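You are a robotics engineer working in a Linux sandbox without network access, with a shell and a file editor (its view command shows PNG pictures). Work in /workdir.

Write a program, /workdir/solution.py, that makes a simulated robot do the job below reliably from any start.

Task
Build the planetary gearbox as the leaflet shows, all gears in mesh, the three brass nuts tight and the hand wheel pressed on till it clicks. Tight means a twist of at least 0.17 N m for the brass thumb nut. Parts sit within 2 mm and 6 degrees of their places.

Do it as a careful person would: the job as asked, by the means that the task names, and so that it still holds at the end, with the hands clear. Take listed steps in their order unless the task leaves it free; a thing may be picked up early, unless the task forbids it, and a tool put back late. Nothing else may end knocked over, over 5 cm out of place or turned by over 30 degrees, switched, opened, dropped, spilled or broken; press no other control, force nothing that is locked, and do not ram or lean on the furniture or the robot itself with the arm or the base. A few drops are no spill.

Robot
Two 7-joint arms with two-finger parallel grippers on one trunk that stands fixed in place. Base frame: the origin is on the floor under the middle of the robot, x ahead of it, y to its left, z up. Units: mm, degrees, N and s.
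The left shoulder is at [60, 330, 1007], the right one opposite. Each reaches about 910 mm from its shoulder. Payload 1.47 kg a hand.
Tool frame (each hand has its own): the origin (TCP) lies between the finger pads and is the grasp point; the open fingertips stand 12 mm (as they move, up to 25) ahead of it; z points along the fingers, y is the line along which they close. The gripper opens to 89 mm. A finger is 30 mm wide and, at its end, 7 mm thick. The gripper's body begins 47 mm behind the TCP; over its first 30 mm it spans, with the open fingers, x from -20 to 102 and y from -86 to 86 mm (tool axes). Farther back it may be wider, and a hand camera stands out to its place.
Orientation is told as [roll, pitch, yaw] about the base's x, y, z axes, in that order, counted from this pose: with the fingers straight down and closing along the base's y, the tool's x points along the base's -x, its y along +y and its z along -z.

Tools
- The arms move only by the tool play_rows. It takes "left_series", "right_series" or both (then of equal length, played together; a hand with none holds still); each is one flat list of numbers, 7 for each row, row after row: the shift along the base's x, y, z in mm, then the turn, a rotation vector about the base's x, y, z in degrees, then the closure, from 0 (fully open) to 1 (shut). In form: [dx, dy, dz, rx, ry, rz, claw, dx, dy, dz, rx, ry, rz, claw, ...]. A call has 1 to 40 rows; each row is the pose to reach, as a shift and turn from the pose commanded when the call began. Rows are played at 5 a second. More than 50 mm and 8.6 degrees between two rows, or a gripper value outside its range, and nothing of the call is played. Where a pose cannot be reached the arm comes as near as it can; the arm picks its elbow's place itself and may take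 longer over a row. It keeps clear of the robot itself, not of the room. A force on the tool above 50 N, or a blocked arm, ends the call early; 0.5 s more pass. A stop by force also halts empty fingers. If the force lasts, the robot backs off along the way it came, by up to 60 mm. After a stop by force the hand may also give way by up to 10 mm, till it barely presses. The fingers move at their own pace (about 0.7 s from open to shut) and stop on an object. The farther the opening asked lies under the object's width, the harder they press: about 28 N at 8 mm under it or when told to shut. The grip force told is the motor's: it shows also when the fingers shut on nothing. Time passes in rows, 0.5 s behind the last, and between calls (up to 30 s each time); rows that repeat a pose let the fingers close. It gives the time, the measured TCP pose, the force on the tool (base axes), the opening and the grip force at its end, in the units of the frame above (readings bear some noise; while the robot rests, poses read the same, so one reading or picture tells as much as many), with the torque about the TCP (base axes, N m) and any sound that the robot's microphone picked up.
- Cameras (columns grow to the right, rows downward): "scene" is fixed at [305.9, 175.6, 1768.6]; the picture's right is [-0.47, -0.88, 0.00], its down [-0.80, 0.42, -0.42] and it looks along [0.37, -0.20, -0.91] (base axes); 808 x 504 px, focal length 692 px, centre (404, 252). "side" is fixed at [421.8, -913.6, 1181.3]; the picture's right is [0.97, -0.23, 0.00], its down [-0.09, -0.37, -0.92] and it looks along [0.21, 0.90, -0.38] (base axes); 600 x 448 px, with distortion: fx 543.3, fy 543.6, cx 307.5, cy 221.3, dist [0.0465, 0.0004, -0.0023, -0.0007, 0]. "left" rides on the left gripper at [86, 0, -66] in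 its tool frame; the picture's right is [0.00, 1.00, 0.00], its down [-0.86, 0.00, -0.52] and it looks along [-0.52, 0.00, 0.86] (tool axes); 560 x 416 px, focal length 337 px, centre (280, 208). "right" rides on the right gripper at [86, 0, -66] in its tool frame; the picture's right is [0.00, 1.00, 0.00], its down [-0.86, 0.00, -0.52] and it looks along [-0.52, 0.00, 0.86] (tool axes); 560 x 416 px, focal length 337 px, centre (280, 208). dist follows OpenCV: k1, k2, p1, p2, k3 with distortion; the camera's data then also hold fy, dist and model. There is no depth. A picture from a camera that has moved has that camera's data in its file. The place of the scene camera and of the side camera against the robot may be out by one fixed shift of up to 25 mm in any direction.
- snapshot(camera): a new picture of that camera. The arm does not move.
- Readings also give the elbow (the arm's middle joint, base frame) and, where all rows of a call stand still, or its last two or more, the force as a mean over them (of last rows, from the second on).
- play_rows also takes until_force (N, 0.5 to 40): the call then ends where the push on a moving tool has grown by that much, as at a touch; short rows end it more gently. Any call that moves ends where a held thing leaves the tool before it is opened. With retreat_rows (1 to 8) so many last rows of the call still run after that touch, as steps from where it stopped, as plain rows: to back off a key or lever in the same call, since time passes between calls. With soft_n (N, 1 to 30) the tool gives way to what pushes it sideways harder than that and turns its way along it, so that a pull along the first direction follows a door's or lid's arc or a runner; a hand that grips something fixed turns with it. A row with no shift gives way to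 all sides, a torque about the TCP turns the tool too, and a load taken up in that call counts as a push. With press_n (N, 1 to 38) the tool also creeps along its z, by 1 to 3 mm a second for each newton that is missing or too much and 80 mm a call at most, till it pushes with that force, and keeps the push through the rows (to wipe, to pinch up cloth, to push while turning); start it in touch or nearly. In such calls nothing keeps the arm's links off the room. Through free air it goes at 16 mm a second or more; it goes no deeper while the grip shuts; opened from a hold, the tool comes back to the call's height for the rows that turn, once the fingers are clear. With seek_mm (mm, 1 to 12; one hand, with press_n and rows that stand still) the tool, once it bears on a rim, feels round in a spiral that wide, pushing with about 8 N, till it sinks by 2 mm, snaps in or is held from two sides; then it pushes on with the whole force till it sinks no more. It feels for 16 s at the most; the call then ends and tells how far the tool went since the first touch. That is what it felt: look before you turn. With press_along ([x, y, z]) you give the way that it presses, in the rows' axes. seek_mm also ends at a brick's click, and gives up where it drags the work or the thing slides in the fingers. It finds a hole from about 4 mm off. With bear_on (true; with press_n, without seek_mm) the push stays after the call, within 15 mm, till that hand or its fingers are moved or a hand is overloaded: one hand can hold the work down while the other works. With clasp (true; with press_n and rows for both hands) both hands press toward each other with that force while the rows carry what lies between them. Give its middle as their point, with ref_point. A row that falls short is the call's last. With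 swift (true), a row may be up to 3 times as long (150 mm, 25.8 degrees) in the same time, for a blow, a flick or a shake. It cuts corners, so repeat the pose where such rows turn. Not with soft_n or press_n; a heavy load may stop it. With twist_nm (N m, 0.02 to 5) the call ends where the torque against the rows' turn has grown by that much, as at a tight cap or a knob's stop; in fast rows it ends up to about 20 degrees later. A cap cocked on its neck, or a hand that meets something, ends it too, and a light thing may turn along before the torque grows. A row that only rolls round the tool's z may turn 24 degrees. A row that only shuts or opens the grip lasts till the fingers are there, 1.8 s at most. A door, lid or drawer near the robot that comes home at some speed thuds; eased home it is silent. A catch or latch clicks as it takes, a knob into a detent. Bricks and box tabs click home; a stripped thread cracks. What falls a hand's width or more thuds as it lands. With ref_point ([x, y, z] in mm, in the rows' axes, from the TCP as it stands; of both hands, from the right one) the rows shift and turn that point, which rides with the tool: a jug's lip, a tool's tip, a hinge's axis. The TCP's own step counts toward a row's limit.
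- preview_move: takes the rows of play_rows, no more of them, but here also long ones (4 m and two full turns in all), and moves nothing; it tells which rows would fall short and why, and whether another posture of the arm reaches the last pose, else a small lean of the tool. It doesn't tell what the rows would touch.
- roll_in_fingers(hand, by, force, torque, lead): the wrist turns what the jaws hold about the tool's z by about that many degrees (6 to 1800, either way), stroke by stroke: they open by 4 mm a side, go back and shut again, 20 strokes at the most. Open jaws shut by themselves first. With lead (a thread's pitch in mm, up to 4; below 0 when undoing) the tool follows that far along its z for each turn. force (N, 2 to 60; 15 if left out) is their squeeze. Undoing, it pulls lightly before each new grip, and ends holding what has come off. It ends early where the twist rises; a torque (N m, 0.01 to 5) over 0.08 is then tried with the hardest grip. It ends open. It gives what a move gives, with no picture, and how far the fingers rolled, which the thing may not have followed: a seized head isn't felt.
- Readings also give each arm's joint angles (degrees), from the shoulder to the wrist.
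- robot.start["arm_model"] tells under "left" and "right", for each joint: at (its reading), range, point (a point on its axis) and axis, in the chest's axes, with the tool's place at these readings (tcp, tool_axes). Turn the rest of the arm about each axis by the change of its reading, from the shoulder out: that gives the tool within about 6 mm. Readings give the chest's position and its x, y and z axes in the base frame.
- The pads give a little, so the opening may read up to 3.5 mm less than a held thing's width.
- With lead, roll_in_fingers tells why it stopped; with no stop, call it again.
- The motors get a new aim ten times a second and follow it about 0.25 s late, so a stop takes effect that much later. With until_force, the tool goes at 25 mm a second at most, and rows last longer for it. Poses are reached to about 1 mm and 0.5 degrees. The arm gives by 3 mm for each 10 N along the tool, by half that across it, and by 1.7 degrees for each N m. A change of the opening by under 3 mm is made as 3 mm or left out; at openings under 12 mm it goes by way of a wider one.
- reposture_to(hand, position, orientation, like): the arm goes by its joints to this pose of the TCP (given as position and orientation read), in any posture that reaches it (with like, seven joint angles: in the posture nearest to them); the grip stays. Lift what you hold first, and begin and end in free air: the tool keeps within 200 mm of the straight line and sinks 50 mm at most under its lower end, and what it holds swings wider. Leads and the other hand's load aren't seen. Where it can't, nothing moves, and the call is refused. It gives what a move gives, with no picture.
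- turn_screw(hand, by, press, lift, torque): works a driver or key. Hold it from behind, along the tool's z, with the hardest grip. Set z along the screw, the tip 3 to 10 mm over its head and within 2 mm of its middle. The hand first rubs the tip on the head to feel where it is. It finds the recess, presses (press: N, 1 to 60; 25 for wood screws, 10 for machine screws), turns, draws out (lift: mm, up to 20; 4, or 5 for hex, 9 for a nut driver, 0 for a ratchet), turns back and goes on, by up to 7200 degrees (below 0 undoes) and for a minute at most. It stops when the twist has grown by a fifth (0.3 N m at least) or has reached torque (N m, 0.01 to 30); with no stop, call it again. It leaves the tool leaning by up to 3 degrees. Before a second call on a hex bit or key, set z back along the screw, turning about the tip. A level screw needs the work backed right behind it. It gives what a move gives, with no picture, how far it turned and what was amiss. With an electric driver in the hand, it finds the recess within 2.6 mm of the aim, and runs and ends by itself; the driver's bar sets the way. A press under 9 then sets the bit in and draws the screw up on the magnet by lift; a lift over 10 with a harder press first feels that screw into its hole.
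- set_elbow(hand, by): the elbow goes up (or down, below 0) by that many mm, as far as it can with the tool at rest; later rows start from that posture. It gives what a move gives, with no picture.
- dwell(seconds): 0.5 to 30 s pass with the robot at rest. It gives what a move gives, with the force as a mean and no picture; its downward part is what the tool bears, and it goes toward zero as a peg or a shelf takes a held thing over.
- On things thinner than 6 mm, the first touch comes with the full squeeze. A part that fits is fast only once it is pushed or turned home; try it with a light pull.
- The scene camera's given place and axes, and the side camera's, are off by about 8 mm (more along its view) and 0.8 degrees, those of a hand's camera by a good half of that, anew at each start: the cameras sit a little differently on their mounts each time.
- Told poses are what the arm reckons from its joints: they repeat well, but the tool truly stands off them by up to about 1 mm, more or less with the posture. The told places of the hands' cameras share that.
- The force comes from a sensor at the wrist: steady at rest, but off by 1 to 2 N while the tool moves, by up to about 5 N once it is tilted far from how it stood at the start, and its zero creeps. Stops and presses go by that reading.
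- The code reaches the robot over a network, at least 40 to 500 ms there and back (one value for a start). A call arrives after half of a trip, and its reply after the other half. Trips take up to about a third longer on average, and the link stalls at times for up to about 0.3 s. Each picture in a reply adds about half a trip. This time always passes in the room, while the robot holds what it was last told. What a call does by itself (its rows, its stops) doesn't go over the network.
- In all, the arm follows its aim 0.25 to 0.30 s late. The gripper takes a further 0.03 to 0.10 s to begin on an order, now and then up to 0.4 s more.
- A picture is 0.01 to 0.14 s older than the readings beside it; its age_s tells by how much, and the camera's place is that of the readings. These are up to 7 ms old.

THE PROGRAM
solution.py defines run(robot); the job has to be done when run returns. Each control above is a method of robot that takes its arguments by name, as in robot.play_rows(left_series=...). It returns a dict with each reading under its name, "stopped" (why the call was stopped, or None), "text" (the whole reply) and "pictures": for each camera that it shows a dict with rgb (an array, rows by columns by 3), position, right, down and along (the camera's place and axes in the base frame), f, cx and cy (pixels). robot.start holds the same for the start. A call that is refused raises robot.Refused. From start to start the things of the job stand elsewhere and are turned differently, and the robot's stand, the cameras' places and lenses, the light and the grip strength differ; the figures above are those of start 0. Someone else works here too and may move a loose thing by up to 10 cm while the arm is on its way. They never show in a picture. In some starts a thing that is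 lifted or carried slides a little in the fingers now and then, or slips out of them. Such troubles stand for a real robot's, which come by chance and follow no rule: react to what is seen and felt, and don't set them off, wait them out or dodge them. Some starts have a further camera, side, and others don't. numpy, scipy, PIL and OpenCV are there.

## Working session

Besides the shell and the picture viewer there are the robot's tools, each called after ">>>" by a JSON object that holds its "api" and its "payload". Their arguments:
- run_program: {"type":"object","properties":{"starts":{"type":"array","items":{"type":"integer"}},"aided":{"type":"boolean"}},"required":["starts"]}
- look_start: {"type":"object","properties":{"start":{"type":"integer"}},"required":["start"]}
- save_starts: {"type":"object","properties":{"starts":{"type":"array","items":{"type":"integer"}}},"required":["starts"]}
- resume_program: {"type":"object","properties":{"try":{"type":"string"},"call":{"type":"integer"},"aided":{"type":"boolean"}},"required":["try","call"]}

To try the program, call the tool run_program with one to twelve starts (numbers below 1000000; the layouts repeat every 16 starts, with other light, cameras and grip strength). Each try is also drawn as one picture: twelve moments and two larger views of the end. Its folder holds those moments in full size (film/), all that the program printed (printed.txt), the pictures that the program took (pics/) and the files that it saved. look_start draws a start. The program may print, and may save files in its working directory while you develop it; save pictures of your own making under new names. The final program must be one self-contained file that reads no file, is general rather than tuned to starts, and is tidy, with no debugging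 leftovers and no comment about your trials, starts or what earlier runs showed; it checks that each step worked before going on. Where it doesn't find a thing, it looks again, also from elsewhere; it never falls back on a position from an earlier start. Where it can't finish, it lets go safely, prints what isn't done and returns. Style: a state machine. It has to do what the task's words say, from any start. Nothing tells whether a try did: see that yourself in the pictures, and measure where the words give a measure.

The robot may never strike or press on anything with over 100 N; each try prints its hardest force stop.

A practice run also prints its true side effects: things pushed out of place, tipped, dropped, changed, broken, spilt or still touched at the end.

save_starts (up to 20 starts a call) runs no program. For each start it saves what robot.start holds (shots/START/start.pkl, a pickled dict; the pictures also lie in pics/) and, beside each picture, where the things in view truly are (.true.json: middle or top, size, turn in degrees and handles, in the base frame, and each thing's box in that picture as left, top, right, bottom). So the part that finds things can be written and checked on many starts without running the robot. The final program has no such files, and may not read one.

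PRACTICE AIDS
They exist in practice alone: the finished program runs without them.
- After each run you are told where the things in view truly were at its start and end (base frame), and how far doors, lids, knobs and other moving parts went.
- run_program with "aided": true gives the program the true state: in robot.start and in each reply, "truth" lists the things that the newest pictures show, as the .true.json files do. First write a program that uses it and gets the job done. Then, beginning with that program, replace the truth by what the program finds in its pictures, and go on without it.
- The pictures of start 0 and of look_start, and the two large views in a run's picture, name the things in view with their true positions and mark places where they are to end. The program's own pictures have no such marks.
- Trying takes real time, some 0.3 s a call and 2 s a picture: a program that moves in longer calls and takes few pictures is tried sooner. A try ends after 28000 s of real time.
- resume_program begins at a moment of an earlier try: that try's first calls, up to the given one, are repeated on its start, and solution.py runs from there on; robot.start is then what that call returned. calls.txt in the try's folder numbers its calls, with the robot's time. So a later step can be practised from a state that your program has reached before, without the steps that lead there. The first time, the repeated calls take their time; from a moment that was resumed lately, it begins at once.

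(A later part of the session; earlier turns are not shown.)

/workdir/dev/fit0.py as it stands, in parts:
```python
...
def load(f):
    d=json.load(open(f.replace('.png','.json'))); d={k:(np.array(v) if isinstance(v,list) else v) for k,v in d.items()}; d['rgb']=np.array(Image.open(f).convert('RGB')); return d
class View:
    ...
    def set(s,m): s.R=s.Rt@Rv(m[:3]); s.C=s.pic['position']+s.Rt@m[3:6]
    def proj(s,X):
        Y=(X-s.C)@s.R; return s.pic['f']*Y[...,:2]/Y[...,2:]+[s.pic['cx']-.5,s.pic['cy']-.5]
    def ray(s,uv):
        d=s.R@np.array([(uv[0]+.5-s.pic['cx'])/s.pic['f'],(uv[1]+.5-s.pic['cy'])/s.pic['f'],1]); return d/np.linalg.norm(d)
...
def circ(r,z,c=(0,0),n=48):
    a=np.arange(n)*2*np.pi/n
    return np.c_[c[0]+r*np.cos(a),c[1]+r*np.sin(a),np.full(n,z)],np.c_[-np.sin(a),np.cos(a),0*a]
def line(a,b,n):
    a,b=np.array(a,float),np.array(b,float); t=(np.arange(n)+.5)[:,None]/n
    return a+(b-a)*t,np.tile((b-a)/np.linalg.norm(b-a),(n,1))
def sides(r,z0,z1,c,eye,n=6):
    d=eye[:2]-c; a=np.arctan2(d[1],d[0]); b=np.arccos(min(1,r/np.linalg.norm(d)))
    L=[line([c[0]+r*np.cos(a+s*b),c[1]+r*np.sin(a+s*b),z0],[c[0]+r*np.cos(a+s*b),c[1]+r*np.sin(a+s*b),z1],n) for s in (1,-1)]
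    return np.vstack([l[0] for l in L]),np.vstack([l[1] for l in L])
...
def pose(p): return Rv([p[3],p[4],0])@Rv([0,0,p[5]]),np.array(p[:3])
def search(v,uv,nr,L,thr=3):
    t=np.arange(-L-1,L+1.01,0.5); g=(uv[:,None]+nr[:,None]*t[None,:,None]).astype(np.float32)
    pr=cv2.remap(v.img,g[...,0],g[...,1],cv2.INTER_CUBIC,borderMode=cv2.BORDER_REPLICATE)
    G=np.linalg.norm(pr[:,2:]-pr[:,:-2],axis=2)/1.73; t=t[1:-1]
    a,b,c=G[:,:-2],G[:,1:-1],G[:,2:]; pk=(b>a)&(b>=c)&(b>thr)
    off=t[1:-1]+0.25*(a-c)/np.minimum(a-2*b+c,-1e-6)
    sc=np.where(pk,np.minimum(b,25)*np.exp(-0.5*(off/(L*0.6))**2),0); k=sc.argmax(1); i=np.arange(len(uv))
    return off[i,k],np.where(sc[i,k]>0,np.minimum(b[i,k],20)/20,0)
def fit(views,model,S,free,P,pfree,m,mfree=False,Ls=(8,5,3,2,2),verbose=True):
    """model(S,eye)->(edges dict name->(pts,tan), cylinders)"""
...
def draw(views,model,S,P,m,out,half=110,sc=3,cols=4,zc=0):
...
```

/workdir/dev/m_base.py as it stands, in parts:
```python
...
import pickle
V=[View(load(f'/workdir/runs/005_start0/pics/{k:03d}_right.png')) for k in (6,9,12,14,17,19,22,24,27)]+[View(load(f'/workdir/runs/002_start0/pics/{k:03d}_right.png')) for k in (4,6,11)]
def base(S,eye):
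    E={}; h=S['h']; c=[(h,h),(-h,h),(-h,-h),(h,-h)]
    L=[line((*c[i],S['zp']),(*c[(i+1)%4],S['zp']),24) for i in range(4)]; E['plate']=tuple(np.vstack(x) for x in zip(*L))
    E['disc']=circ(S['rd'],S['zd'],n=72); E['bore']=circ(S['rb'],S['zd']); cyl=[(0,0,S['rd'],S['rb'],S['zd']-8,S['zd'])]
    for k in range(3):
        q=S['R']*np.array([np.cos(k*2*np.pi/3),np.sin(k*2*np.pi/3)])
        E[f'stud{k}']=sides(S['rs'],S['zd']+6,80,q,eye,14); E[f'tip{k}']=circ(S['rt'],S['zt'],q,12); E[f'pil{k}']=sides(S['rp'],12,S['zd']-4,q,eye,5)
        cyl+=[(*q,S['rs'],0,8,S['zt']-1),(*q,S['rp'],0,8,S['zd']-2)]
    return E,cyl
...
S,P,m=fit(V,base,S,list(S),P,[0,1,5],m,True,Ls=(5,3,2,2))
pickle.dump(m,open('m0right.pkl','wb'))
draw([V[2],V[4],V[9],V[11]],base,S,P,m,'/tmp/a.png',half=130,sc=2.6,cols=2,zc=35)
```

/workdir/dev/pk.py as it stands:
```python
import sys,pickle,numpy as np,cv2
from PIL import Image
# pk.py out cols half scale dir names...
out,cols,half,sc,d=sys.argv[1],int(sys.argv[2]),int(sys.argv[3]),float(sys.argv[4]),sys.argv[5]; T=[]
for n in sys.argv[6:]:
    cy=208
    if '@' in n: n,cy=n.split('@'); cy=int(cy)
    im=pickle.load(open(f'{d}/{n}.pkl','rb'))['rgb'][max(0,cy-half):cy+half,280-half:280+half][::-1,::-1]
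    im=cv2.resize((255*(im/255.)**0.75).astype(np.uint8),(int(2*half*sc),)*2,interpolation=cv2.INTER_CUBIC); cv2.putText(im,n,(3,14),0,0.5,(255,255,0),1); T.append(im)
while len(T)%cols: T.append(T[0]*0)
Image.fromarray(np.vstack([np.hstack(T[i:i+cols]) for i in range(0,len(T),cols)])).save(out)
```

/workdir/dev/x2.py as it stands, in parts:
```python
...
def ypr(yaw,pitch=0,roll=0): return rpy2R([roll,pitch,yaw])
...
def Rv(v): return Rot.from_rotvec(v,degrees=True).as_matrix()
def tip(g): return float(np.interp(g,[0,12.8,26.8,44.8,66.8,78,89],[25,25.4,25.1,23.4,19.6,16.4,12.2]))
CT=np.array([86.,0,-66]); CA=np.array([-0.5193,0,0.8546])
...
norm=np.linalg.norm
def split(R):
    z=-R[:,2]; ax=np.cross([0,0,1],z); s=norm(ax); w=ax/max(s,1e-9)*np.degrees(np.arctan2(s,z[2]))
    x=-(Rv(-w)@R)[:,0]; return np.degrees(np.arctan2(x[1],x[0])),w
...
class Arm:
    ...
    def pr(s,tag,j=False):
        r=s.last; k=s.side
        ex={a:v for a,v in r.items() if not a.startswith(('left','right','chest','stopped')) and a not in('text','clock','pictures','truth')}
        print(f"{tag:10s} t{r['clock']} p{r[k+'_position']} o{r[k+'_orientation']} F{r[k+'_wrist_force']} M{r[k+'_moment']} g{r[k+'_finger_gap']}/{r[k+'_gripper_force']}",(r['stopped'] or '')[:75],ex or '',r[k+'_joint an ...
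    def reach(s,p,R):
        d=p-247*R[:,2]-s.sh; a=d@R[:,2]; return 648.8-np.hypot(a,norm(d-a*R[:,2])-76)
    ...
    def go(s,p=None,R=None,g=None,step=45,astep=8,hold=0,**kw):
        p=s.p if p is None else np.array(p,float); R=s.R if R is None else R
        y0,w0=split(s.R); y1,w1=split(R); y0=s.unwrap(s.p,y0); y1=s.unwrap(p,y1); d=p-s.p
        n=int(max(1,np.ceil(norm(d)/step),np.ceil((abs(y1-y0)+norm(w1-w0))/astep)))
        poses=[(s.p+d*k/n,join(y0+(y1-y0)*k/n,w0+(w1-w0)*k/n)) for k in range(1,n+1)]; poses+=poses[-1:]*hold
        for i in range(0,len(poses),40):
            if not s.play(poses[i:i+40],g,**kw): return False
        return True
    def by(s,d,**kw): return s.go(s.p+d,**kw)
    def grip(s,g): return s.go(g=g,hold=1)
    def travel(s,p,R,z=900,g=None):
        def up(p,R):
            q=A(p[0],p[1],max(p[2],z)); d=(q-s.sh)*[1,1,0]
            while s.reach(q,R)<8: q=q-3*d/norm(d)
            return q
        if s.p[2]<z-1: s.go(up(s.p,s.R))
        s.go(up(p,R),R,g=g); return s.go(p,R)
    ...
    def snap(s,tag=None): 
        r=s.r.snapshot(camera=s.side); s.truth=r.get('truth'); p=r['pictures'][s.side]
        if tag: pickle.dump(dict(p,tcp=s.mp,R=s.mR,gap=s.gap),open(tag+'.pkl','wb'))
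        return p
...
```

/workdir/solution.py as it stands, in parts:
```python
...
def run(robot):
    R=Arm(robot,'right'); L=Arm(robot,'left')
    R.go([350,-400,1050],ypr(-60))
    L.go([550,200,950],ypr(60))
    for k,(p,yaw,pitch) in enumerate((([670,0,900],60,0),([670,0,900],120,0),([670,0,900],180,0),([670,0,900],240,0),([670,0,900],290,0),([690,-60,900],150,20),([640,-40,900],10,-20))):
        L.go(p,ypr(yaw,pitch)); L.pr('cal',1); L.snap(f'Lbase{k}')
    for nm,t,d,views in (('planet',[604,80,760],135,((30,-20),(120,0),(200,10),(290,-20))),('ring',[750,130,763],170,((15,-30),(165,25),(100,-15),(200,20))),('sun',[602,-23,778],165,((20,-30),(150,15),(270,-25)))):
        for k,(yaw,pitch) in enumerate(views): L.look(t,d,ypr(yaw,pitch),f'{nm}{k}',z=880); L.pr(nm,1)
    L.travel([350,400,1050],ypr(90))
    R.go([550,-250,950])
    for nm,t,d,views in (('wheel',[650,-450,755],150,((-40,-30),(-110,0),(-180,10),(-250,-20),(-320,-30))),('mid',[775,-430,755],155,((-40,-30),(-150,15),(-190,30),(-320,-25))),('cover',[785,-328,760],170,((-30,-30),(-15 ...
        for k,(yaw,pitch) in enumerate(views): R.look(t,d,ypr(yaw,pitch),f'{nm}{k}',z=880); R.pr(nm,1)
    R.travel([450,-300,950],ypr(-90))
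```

View /tmp/a.png

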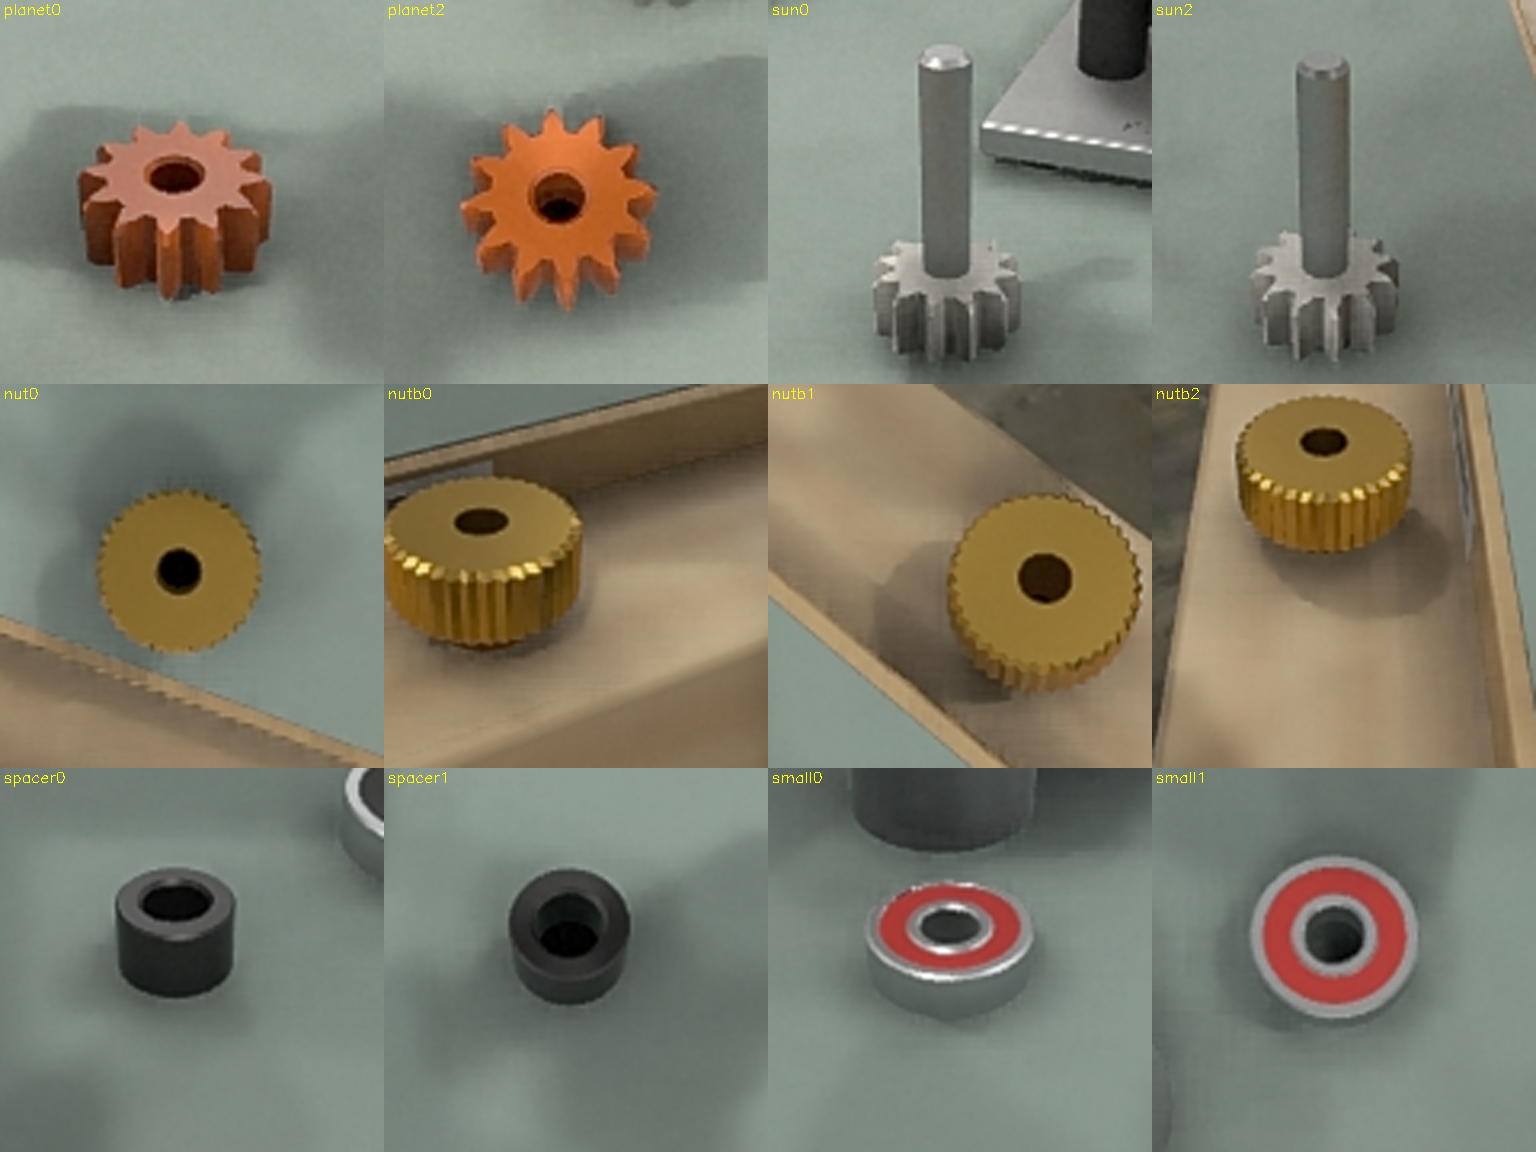

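View /tmp/b.png

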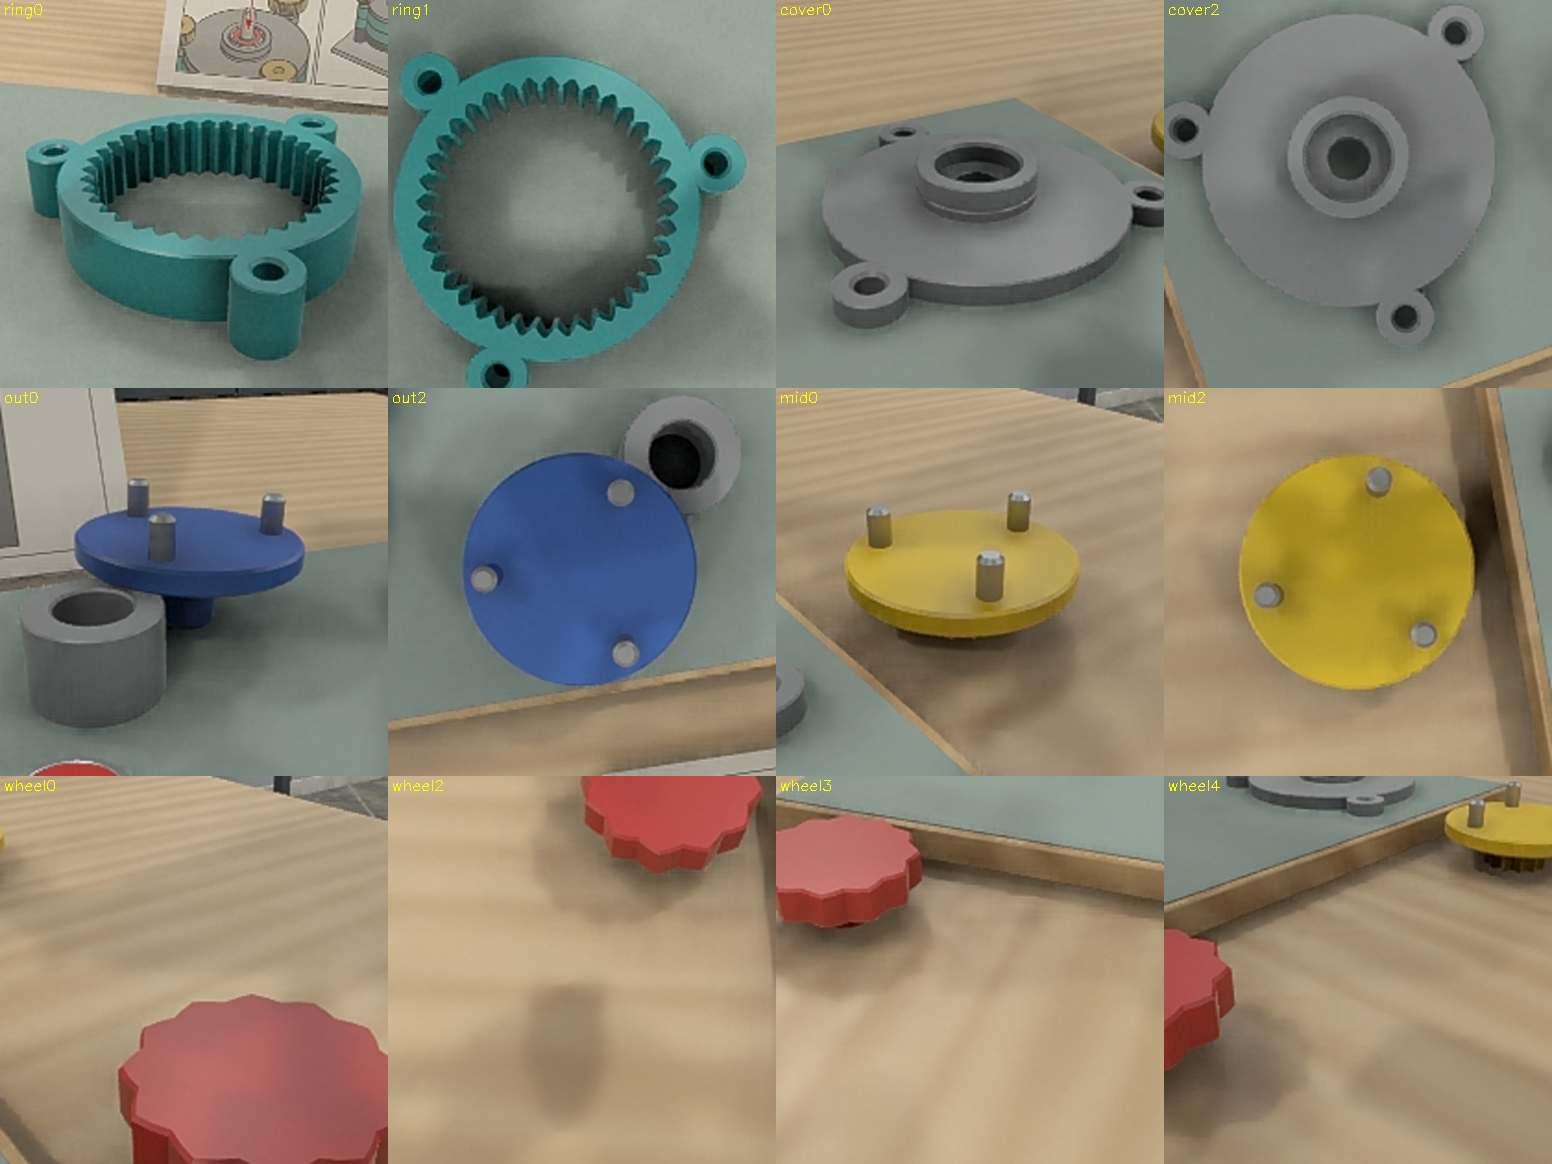

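```bash
cd /workdir/dev
cat > m_parts.py <<'E'
from fit0 import *
import pickle,sys
src=open('m_base.py').read(); exec(src[src.index('def base'):src.index('S=dict')])
def L(*n): return [View(pickle.load(open(f'/workdir/runs/006_start0/{k}.pkl','rb'))) for k in n]
mr=pickle.load(open('m0right.pkl','rb'))
SB={'h': 59.38, 'zp': 10.9, 'rd': 40.43, 'zd': 36.27, 'rb': 16.1, 'R': 46.1, 'rs': 2.75, 'rt': 2.0, 'zt': 86.02, 'rp': 7.78}
try: ml=pickle.load(open('m0left.pkl','rb'))
except:
    _,P,ml=fit(L(*[f'Lbase{k}' for k in range(7)]),base,SB,[],[715,-70,754,0,0,0],[0,1,2,5],np.zeros(6),True,Ls=(14,10,6,4,3,2,2)); pickle.dump(ml,open('m0left.pkl','wb'))
def cat(Ls): return tuple(np.vstack(x) for x in zip(*Ls))
def teeth(N,rt,rr,wt,wr,z,n=2):
    out=[]
    for k in range(N):
        a=k*2*np.pi/N; e=np.array([np.cos(a),np.sin(a),0]); t=np.array([-np.sin(a),np.cos(a),0]); Z=np.array([0,0,z])
        out+=[line(e*rr-t*wr+Z,e*rt-t*wt+Z,n),line(e*rt+t*wt+Z,e*rr+t*wr+Z,n)]
    return cat(out)
def tips(N,r,z,ph=0):
    a=(np.arange(N)+ph)*2*np.pi/N; return np.c_[r*np.cos(a),r*np.sin(a),np.full(N,z)],np.c_[-np.sin(a),np.cos(a),0*a]
O=np.zeros(2)
def three(R): return [R*np.array([np.cos(k*2*np.pi/3),np.sin(k*2*np.pi/3)]) for k in range(3)]
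def planet(S,eye): return dict(fl=teeth(12,12,9.5,S['wt'],S['wr'],S['h'],3),tip=tips(12,S['rt'],S['h']),root=tips(12,S['rr'],S['h'],.5),hole=circ(S['rh'],S['h'],n=24),bot=tips(12,S['rt'],0)),[(0,0,10.5,S['rh'],0,S['h'])]
def sun(S,eye): return dict(fl=teeth(12,12,9.5,S['wt'],S['wr'],S['h'],3),tip=tips(12,S['rt'],S['h']),bot=tips(12,S['rt'],0),sh=sides(S['rs'],14,46,O,eye,12),top=circ(S['rc'],S['H'],n=20)),[(0,0,10.5,0,0,S['h']),(0,0,4,0,0,48)]
def ring(S,eye):
    E=dict(top=circ(S['r'],S['h'],n=90),bot=circ(S['r'],0,n=60),fl=teeth(36,31,34,S['wt'],S['wr'],S['h'],2),tip=tips(36,S['rt'],S['h']),root=tips(36,S['rr'],S['h'],.5)); cyl=[(0,0,S['r'],31,0,S['h'])]
    q=[Rv([0,0,S['ph']])[:2,:2]@c for c in three(S['R'])]
    E['lug']=cat([circ(S['rl'],S['h'],c,24) for c in q]); E['hole']=cat([circ(S['rh'],S['h'],c,16) for c in q]); E['ls']=cat([sides(S['rl'],1,17,c,eye) for c in q])
    return E,cyl+[(*c,S['rl'],3,0,S['h']+.5) for c in q]
def cover(S,eye):
    E=dict(top=circ(S['r'],S['h'],n=90),bot=circ(S['r'],0,n=60),boss=circ(S['rb'],S['H'],n=40),bore=circ(S['ri'],S['H'],n=30),thru=circ(S['rt'],S['zs'],n=16)); q=three(S['R'])
    E['lug']=cat([circ(S['rl'],S['h'],c,24) for c in q]); E['hole']=cat([circ(S['rh'],S['h'],c,16) for c in q])
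    return E,[(0,0,S['r'],0,0,S['h']),(0,0,S['rb'],S['ri'],0,S['H'])]+[(*c,S['rl'],3,0,S['h']) for c in q]
def carrier(S,eye):
    q=three(S['R']); E=dict(top=circ(S['r'],S['z1'],n=72),bot=circ(S['rb'],S['z0'],n=72),pin=cat([sides(S['rp'],S['z1']+1,S['H']-1.5,c,eye) for c in q]),pt=cat([circ(S['rc'],S['H'],c,12) for c in q]),sh=sides(S['rs'],1,S['z0']-1,O,eye))
    return E,[(0,0,S['r'],0,S['z0'],S['z1'])]+[(*c,3,0,S['z1'],S['H']-1) for c in q]
def nut(S,eye): return dict(top=circ(S['rc'],S['H']),hole=circ(S['rh'],S['H'],n=20),sd=sides(S['r'],S['z0']+1,S['H']-1.5,O,eye),bot=circ(S['r'],S['z0'])),[(0,0,S['rc'],3,S['z0'],S['H'])]
def spacer(S,eye): return dict(top=circ(S['rc'],S['H']),hole=circ(S['rh'],S['H'],n=20),sd=sides(S['r'],1,S['H']-1,O,eye),bot=circ(S['r'],0)),[(0,0,S['rc'],4,0,S['H'])]
def bearing(S,eye): return dict(top=circ(S['r'],S['H']-.3),so=circ(S['so'],S['H']),si=circ(S['si'],S['H'],n=30),hole=circ(S['rh'],S['H'],n=20),bot=circ(S['r'],0)),[(0,0,S['r'],S['rh'],0,S['H']-.3)]
def wheel(S,eye): return dict(fl=teeth(12,S['rt'],S['rr'],0.3,S['wr'],S['H'],4),bot=teeth(12,S['rt'],S['rr'],0.3,S['wr'],S['z0'],4)),[(0,0,S['rr'],0,S['z0'],S['H'])]
def run(name,V,model,S,P,pf,m,fixed=(),half=60,zc=5,scan=None):
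    print('==',name)
    if scan:
        best=None
        for y in scan:
            p=list(P); p[5]=y; _,p,_=fit(V,model,S,[],p,pf,m,Ls=(6,3),verbose=False); R,t=pose(p); sc=0
            for v in V:
                E,cyl=model(S,(v.C-t)@R); X,T=cat(E.values()); uv=v.proj(X@R.T+t); d=v.proj((X+.1*T)@R.T+t)-uv; d/=np.linalg.norm(d,axis=1)[:,None]; off,w=search(v,uv,np.c_[d[:,1],-d[:,0]],2); sc+=(w*np.exp(-off**2)).sum()
            if best is None or sc>best[0]: best=(sc,p)
        P=best[1]
    _,P,_=fit(V,model,S,[],P,pf,m,Ls=(6,4,3),verbose=False)
    S,P,_=fit(V,model,S,[k for k in S if k not in fixed],P,pf,m,Ls=(3,3,2,2))
    draw(V[:2],model,S,P,m,f'/tmp/f_{name}.png',half=half,sc=190/half,cols=2,zc=zc)
np.set_printoptions(suppress=True)
F=[0,1,2]; T=[0,1,2,3,4,5]
run('planet',L('planet0','planet1','planet2','planet3'),planet,dict(h=11,wt=.5,wr=1.6,rt=12.5,rr=9,rh=3.3),[604,80,755,0,0,0],F+[5],ml,fixed=['h'],half=45,scan=range(0,30,5))
run('sun',L('sun0','sun1','sun2'),sun,dict(h=11,wt=.5,wr=1.6,rt=12.5,rs=4,rc=3,H=49),[602,-23,755,0,0,0],F+[5],ml,fixed=['H'],half=65,zc=24,scan=range(0,30,5))
run('ring',L('ring1','ring0','ring3'),ring,dict(h=18,r=41,wt=.5,wr=2,rt=30.5,rr=34.5,R=46.2,rl=7.8,rh=3.4,ph=0),[750,130,755,0,0,89],F+[5],ml,fixed=['h'],half=115,zc=9,scan=(84,89,94))
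run('cover',L('cover2','cover0','cover1','cover3'),cover,dict(h=5,r=41,rb=15,ri=11.3,H=15,rt=5.5,zs=8,R=46.2,rl=7.8,rh=3.4),[786,-327,755,0,0,0],F+[5],mr,fixed=['H'],half=115)
run('mid',L('mid0','mid2','mid1','mid3'),carrier,dict(r=29,rb=29,z0=13,z1=18,H=28,R=22,rp=3,rc=2.2,rs=12),[776,-429,741,0,0,6],F+[5],mr,fixed=['H'],half=80,zc=15,scan=(6,66))
run('out',L('out0','out2','out1','out3'),carrier,dict(r=29,rb=29,z0=19,z1=24,H=34,R=22,rp=3,rc=2.2,rs=7.5),[813,-234,755,0,0,-8],T,mr,fixed=['H'],half=80,zc=18,scan=(-8,52))
V=L('nutb0','nutb1','nutb2'); 
def tri(V,uvs):
    A=0;b=0
    for v,uv in zip(V,uvs): v.set(mr); d=v.ray(uv); M=np.eye(3)-np.outer(d,d); A=A+M; b=b+M@v.C
    return np.linalg.solve(A,b)
c=tri(V,[(340-(481-384)/3.2,268-(520-384)/3.2),(340-(1045-768)/3.2,268-(578-384)/3.2),(340-(1323-1152)/3.2,268-(441-384)/3.2)]); print('nut top',c)
run('nut',V,nut,dict(H=c[2]-741,r=11,rc=10.3,rh=3,z0=5),[c[0],c[1],741,0,0,0],[0,1],mr,half=50,zc=8)
run('spacer',L('spacer0','spacer1','spacer2'),spacer,dict(H=10,r=7.5,rc=7.2,rh=4.3),[659,-203,755,0,0,0],F,mr,fixed=['H'],half=35)
run('small',L('small0','small1','small2'),bearing,dict(H=7,r=11,so=9.5,si=5.7,rh=4),[749,-191,755,0,0,0],F,mr,fixed=['H'],half=40)
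V=[View(load(f'/workdir/runs/005_start0/pics/{k:03d}_right.png')) for k in (38,43,48)]
run('large',V,bearing,dict(H=8,r=16,so=14.3,si=9.3,rh=7.5),[639,-249,755,0,0,0],F,mr,fixed=['H'],half=45)
V=L('wheel0','wheel1','wheel2','wheel3','wheel4'); 
for v in V: v.set(mr)
def blob(v):
    r=v.pic['rgb'].astype(float); m=((r[...,0]>1.7*r[...,1])&(r[...,0]>60)&(abs(r[...,1]-r[...,2])<18)).astype(np.uint8); n,l,st,ce=cv2.connectedComponentsWithStats(m); return ce[1+st[1:,4].argmax()]
c=tri(V,[blob(v) for v in V]); print('wheel',c)
run('wheel',V,wheel,dict(H=c[2]-741+4,z0=c[2]-741-5,rt=22.5,rr=20.5,wr=5),[c[0],c[1],741,0,0,0],[0,1,5],mr,half=85,zc=15,scan=range(0,30,5))
ims=[Image.open(f'/tmp/f_{n}.png') for n in 'planet sun ring cover mid out nut wheel'.split()]
M=Image.new('RGB',(1520,1520))
for k,i in enumerate(ims): M.paste(i,((k%2)*760,(k//2)*380))
M.save('/tmp/a.png')
E
time python3 m_parts.py
```

```text
{}
pose [ 7.1586e+02 -7.0190e+01  7.5428e+02  0.0000e+00  0.0000e+00 -1.0000e-02] mount [ 0.57 -0.43  0.3  -0.81  4.09 -4.09]
plate:n504,w0.95,e0.18 disc:n467,w0.80,e0.20 bore:n312,w0.87,e0.31 stud0:n139,w0.85,e0.26 tip0:n55,w0.83,e0.26 pil0:n17,w1.00,e0.22 stud1:n196,w0.83,e0.30 tip1:n84,w0.92,e0.20 pil1:n55,w0.92,e0.17 stud2:n140,w0.87,e0.23 tip2:n60,w0.75,e0.23 pil2:n22,w0.99,e0.08
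== planet
{'wt': 0.02, 'wr': 1.31, 'rt': 11.33, 'rr': 8.6, 'rh': 3.7}
pose [604.72  79.99 754.97   0.     0.    24.93] mount [ 0.57 -0.43  0.3  -0.81  4.09 -4.09]
fl:n288,w0.85,e0.20 tip:n48,w0.70,e0.18 root:n48,w0.92,e0.15 hole:n96,w1.00,e0.42 bot:n28,w0.78,e0.41
== sun
{'h': 11.53, 'wt': 0.35, 'wr': 1.25, 'rt': 11.48, 'rs': 3.89, 'rc': 2.87}
pose [602.66 -22.99 754.7    0.     0.     8.18] mount [ 0.57 -0.43  0.3  -0.81  4.09 -4.09]
fl:n188,w0.86,e0.17 tip:n31,w0.61,e0.49 bot:n23,w0.61,e0.53 sh:n72,w0.93,e0.14 top:n60,w0.56,e0.14
== ring
{'r': 40.55, 'wt': 0.59, 'wr': 1.8, 'rt': 30.33, 'rr': 34.23, 'R': 44.98, 'rl': 8.22, 'rh': 3.4, 'ph': 0.99}
pose [749.88 130.87 755.96   0.     0.    83.68] mount [ 0.57 -0.43  0.3  -0.81  4.09 -4.09]
top:n234,w0.37,e0.73 fl:n432,w0.29,e0.47 tip:n108,w0.31,e0.40 root:n108,w0.43,e0.63 lug:n192,w0.26,e0.50 ls:n69,w0.09,e0.46 bot:n23,w0.29,e0.79
== cover
{'h': 6.75, 'r': 41.0, 'rb': 15.34, 'ri': 11.26, 'rt': 6.96, 'zs': 7.07, 'R': 45.91, 'rl': 7.62, 'rh': 2.73}
pose [ 784.2  -327.49  753.38    0.      0.      0.06] mount [-0.08 -0.17 -0.44 -0.66 -3.2  -1.04]
top:n360,w0.13,e0.61 boss:n160,w0.37,e0.70 bore:n120,w0.45,e0.66 thru:n42,w0.41,e0.57 lug:n288,w0.27,e0.60 hole:n192,w0.47,e0.55 bot:n53,w0.18,e0.44
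== mid
{'r': 29.09, 'rb': 27.58, 'z0': 11.45, 'z1': 17.27, 'R': 21.67, 'rp': 2.74, 'rc': 2.75, 'rs': 12.0}
pose [ 776.18 -429.38  740.38    0.      0.     11.57] mount [-0.08 -0.17 -0.44 -0.66 -3.2  -1.04]
top:n277,w0.69,e0.26 bot:n22,w0.96,e0.25 pin:n144,w0.15,e0.31 pt:n144,w0.14,e0.44
== out
{'r': 28.98, 'rb': 28.81, 'z0': 19.39, 'z1': 24.12, 'R': 21.16, 'rp': 3.15, 'rc': 1.9, 'rs': 6.91}
pose [ 812.55 -233.2   754.45    3.06    1.41    9.65] mount [-0.08 -0.17 -0.44 -0.66 -3.2  -1.04]
top:n277,w0.78,e0.21 bot:n66,w0.80,e0.29 pin:n144,w0.21,e0.52 pt:n144,w0.38,e0.34 sh:n8,w0.52,e0.29
nut top [ 530.49441651 -106.13045403  755.55063774]
== nut
{'H': 14.13, 'r': 11.83, 'rc': 11.13, 'rh': 3.15, 'z0': 4.87}
pose [ 530.58 -105.99  741.      0.      0.      0.  ] mount [-0.08 -0.17 -0.44 -0.66 -3.2  -1.04]
top:n144,w0.77,e0.33 hole:n60,w1.00,e0.30 sd:n36,w0.80,e0.45 bot:n83,w0.65,e0.36
== spacer
{'r': 7.36, 'rc': 7.26, 'rh': 3.97}
pose [ 658.66 -202.89  754.08    0.      0.      0.  ] mount [-0.08 -0.17 -0.44 -0.66 -3.2  -1.04]
top:n144,w0.94,e0.33 hole:n60,w0.93,e0.63 sd:n36,w0.97,e0.23 bot:n82,w0.97,e0.53
== small
{'r': 10.78, 'so': 9.25, 'si': 5.55, 'rh': 3.88}
pose [ 748.83 -191.13  753.98    0.      0.      0.  ] mount [-0.08 -0.17 -0.44 -0.66 -3.2  -1.04]
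top:n144,w0.92,e0.44 so:n144,w0.99,e0.32 si:n90,w1.00,e0.39 hole:n60,w1.00,e0.36 bot:n72,w0.57,e0.54
== large
{'r': 15.84, 'so': 13.79, 'si': 9.59, 'rh': 7.34}
pose [ 639.13 -249.33  754.69    0.      0.      0.  ] mount [-0.08 -0.17 -0.44 -0.66 -3.2  -1.04]
top:n144,w0.95,e0.41 so:n144,w1.00,e0.30 si:n90,w1.00,e0.33 hole:n60,w1.00,e0.34 bot:n73,w0.51,e0.36
wheel [ 600.77016224 -424.57664496  754.01691213]
== wheel
{'H': 19.45, 'z0': 10.17, 'rt': 23.71, 'rr': 21.44, 'wr': 4.51}
pose [ 601.76 -425.25  741.      0.      0.     20.15] mount [-0.08 -0.17 -0.44 -0.66 -3.2  -1.04]
fl:n479,w0.66,e0.50 bot:n246,w0.61,e0.32
real	0m36.203s
user	0m42.124s
sys	0m0.335s
```

View /tmp/a.png

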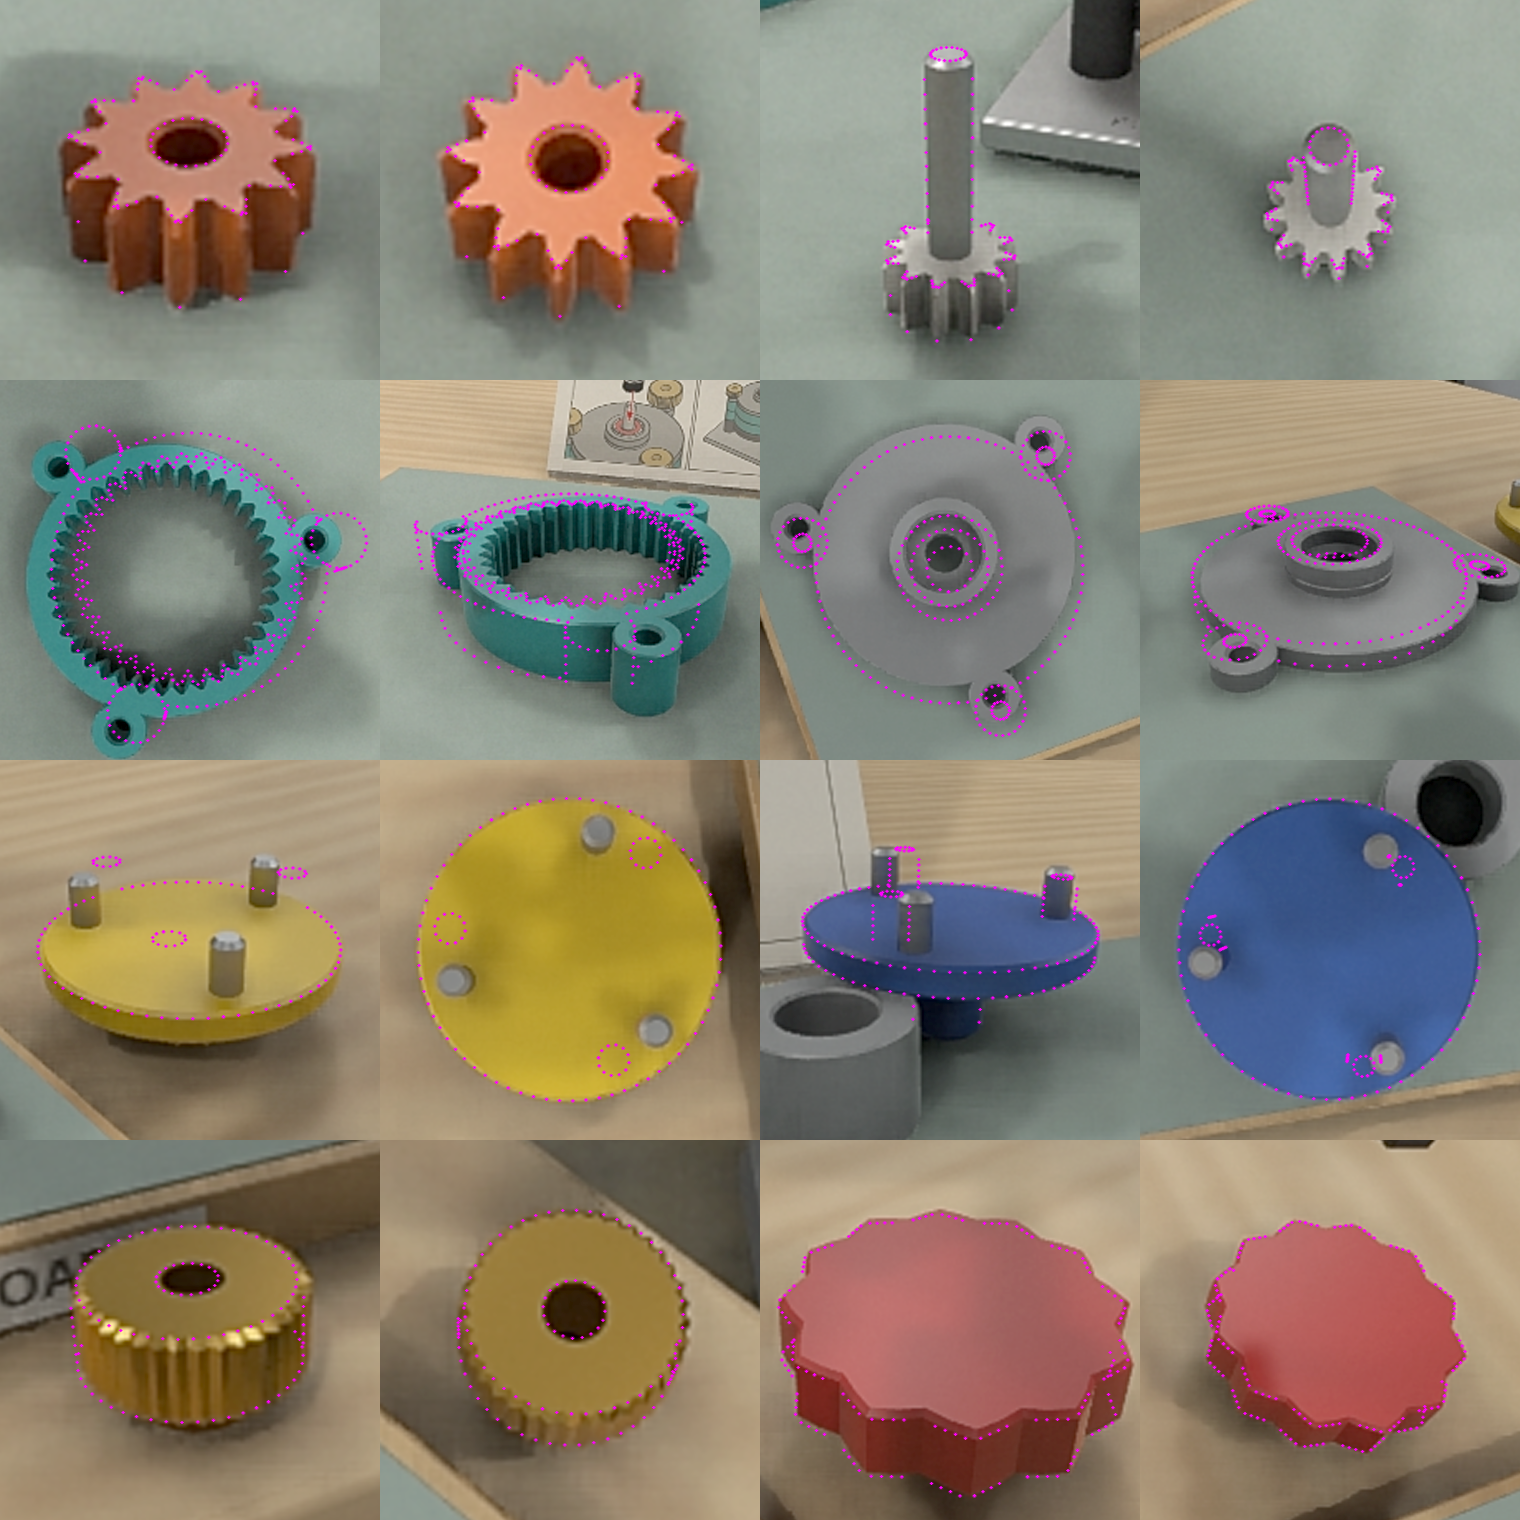

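```bash
cd /workdir/dev; python3 - <<'E'
s=open('m_parts.py').read(); s=s[:s.index("run('planet'")]
open('m_defs.py','w').write(s)
E
cat > m_p2.py <<'E'
exec(open('m_defs.py').read())
run('ring',L('ring1','ring0','ring3'),ring,dict(h=18,r=41,wt=.5,wr=2,rt=30.5,rr=34.5,R=46.2,rl=7.8,rh=3.4,ph=0),[750.5,123.5,754.5,0,0,89],F+[5],ml,fixed=['h'],half=115,zc=9,scan=(85,87,89,91,93))
run('cover',L('cover2','cover0','cover1','cover3'),cover,dict(h=5,r=41,rb=15,ri=11.3,H=15,rt=5.5,zs=8,R=46.2,rl=7.8,rh=3.4),[779.5,-327,754.5,0,0,0],F+[5],mr,fixed=['H'],half=115)
run('mid',L('mid0','mid2','mid1','mid3'),carrier,dict(r=29,rb=29,z0=12,z1=17,H=28,R=21,rp=3,rc=2.2,rs=12),[776,-429,741,0,0,6],F+[5],mr,fixed=['H'],half=80,zc=15,scan=range(25,50,6))
run('out',L('out0','out2','out1','out3'),carrier,dict(r=29,rb=29,z0=19,z1=24,H=34,R=21,rp=3,rc=2.2,rs=7.5),[812.5,-233.2,754.5,3,1.4,-8],T,mr,fixed=['H'],half=80,zc=18,scan=range(14,32,6))
ims=[Image.open(f'/tmp/f_{n}.png') for n in 'ring cover mid out'.split()]
M=Image.new('RGB',(1520,760))
for k,i in enumerate(ims): M.paste(i,((k%2)*760,(k//2)*380))
M.save('/tmp/a.png')
E
python3 m_p2.py
```

```text
== ring
{'r': 40.34, 'wt': -0.01, 'wr': 1.81, 'rt': 30.74, 'rr': 34.44, 'R': 46.2, 'rl': 7.83, 'rh': 3.4, 'ph': -0.07}
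pose [750.79 123.   755.56   0.     0.    88.6 ] mount [ 0.57 -0.43  0.3  -0.81  4.09 -4.09]
top:n243,w0.69,e0.27 fl:n432,w0.94,e0.26 tip:n108,w0.67,e0.39 root:n108,w0.98,e0.13 lug:n192,w0.58,e0.26 ls:n74,w0.74,e0.37 bot:n23,w0.65,e0.37
== cover
{'h': 5.79, 'r': 40.25, 'rb': 15.81, 'ri': 11.09, 'rt': 5.82, 'zs': 9.42, 'R': 46.06, 'rl': 7.82, 'rh': 3.16}
pose [ 779.04 -327.36  754.07    0.      0.      0.03] mount [-0.08 -0.17 -0.44 -0.66 -3.2  -1.04]
top:n360,w0.51,e0.29 boss:n160,w0.60,e0.26 bore:n120,w0.90,e0.42 thru:n50,w0.95,e0.29 lug:n288,w0.50,e0.36 hole:n192,w1.00,e0.41 bot:n55,w0.60,e0.40
== mid
{'r': 29.09, 'rb': 28.88, 'z0': 12.31, 'z1': 17.05, 'R': 21.68, 'rp': 3.02, 'rc': 2.07, 'rs': 12.0}
pose [ 776.07 -429.37  740.68    0.      0.     36.33] mount [-0.08 -0.17 -0.44 -0.66 -3.2  -1.04]
top:n280,w0.70,e0.29 bot:n87,w0.80,e0.22 pin:n144,w0.84,e0.31 pt:n144,w0.65,e0.24
== out
{'r': 28.99, 'rb': 28.83, 'z0': 19.44, 'z1': 24.23, 'R': 21.67, 'rp': 2.97, 'rc': 3.06, 'rs': 6.93}
pose [ 812.55 -233.23  754.33    3.1     1.57   22.49] mount [-0.08 -0.17 -0.44 -0.66 -3.2  -1.04]
top:n276,w0.79,e0.24 bot:n67,w0.82,e0.32 pin:n144,w0.87,e0.36 pt:n144,w0.88,e0.36 sh:n10,w0.36,e0.36
```

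View /tmp/a.png

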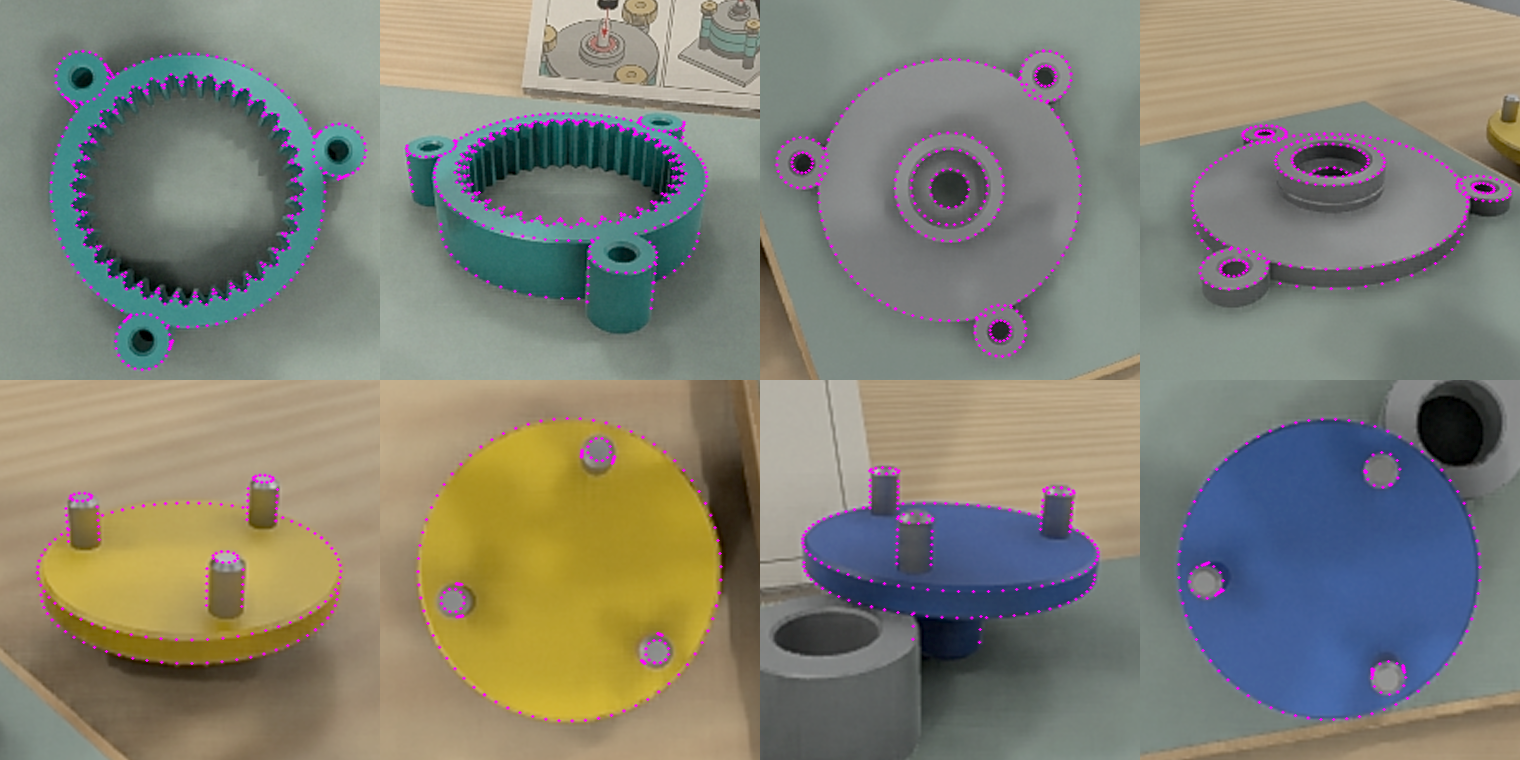

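```bash
cd /workdir
cat dev/x2.py > solution.py; cat >> solution.py <<'E'
def run(robot):
    R=Arm(robot,'right'); L=Arm(robot,'left')
    L.go([450,300,1050],ypr(270)); R.go([520,-120,950],ypr(-90))
    RL=ypr(270,-58.7); L.go(A(520,110,975)-RL@CT,RL); L.pr('L',1)
    def both(tag):
        p=L.snap(); pickle.dump(dict(p,tcp=R.mp,R=R.mR,gap=R.gap),open(tag+'.pkl','wb'))
    for yaw in (-90,-180):
        R.go(R=ypr(yaw))
        for g in (89,58,25,0): R.grip(g); both(f'g{-yaw}_{g}'); R.snap(f'own{g}')
    def show(name,c,z,g,yaw,pitch):
        Rr=ypr(yaw,pitch); p=A(*c,z)-Rr[:,2]*tip(g)
        R.travel(p+[0,0,30],Rr,g=min(89,g+12)); R.go(p,step=4,until_force=4); R.pr('down'); R.grip(g-9); R.pr(name); R.snap(name+'_g'); R.by([0,0,20],step=5); R.snap(name+'_up')
        R.travel([520,-60,985],ypr(yaw,0)@np.eye(3)); both(name+'_a'); R.snap(name+'_own')
        R.go([520,-60,1020],ypr(-180,0,0)); R.go([520,-50,1000],Rv([45,0,0])@ypr(-180)); both(name+'_b'); R.pr('shown',1)
        R.go([520,-60,985],ypr(-180))
        R.travel(p+[0,0,8],Rr); R.go(p-[0,0,2],step=1.5,until_force=3); R.grip(min(89,g+12)); R.by([0,0,30],step=10)
    show('wheel',(601.8,-425.2),752,46,-180,0)
    show('nut',(530.6,-106),746,24,-180,0)
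    show('mid',(776,-429.4),752,58,-190,15)
    R.travel([450,-300,950],ypr(-90))
E
```

```text
(no output)
```

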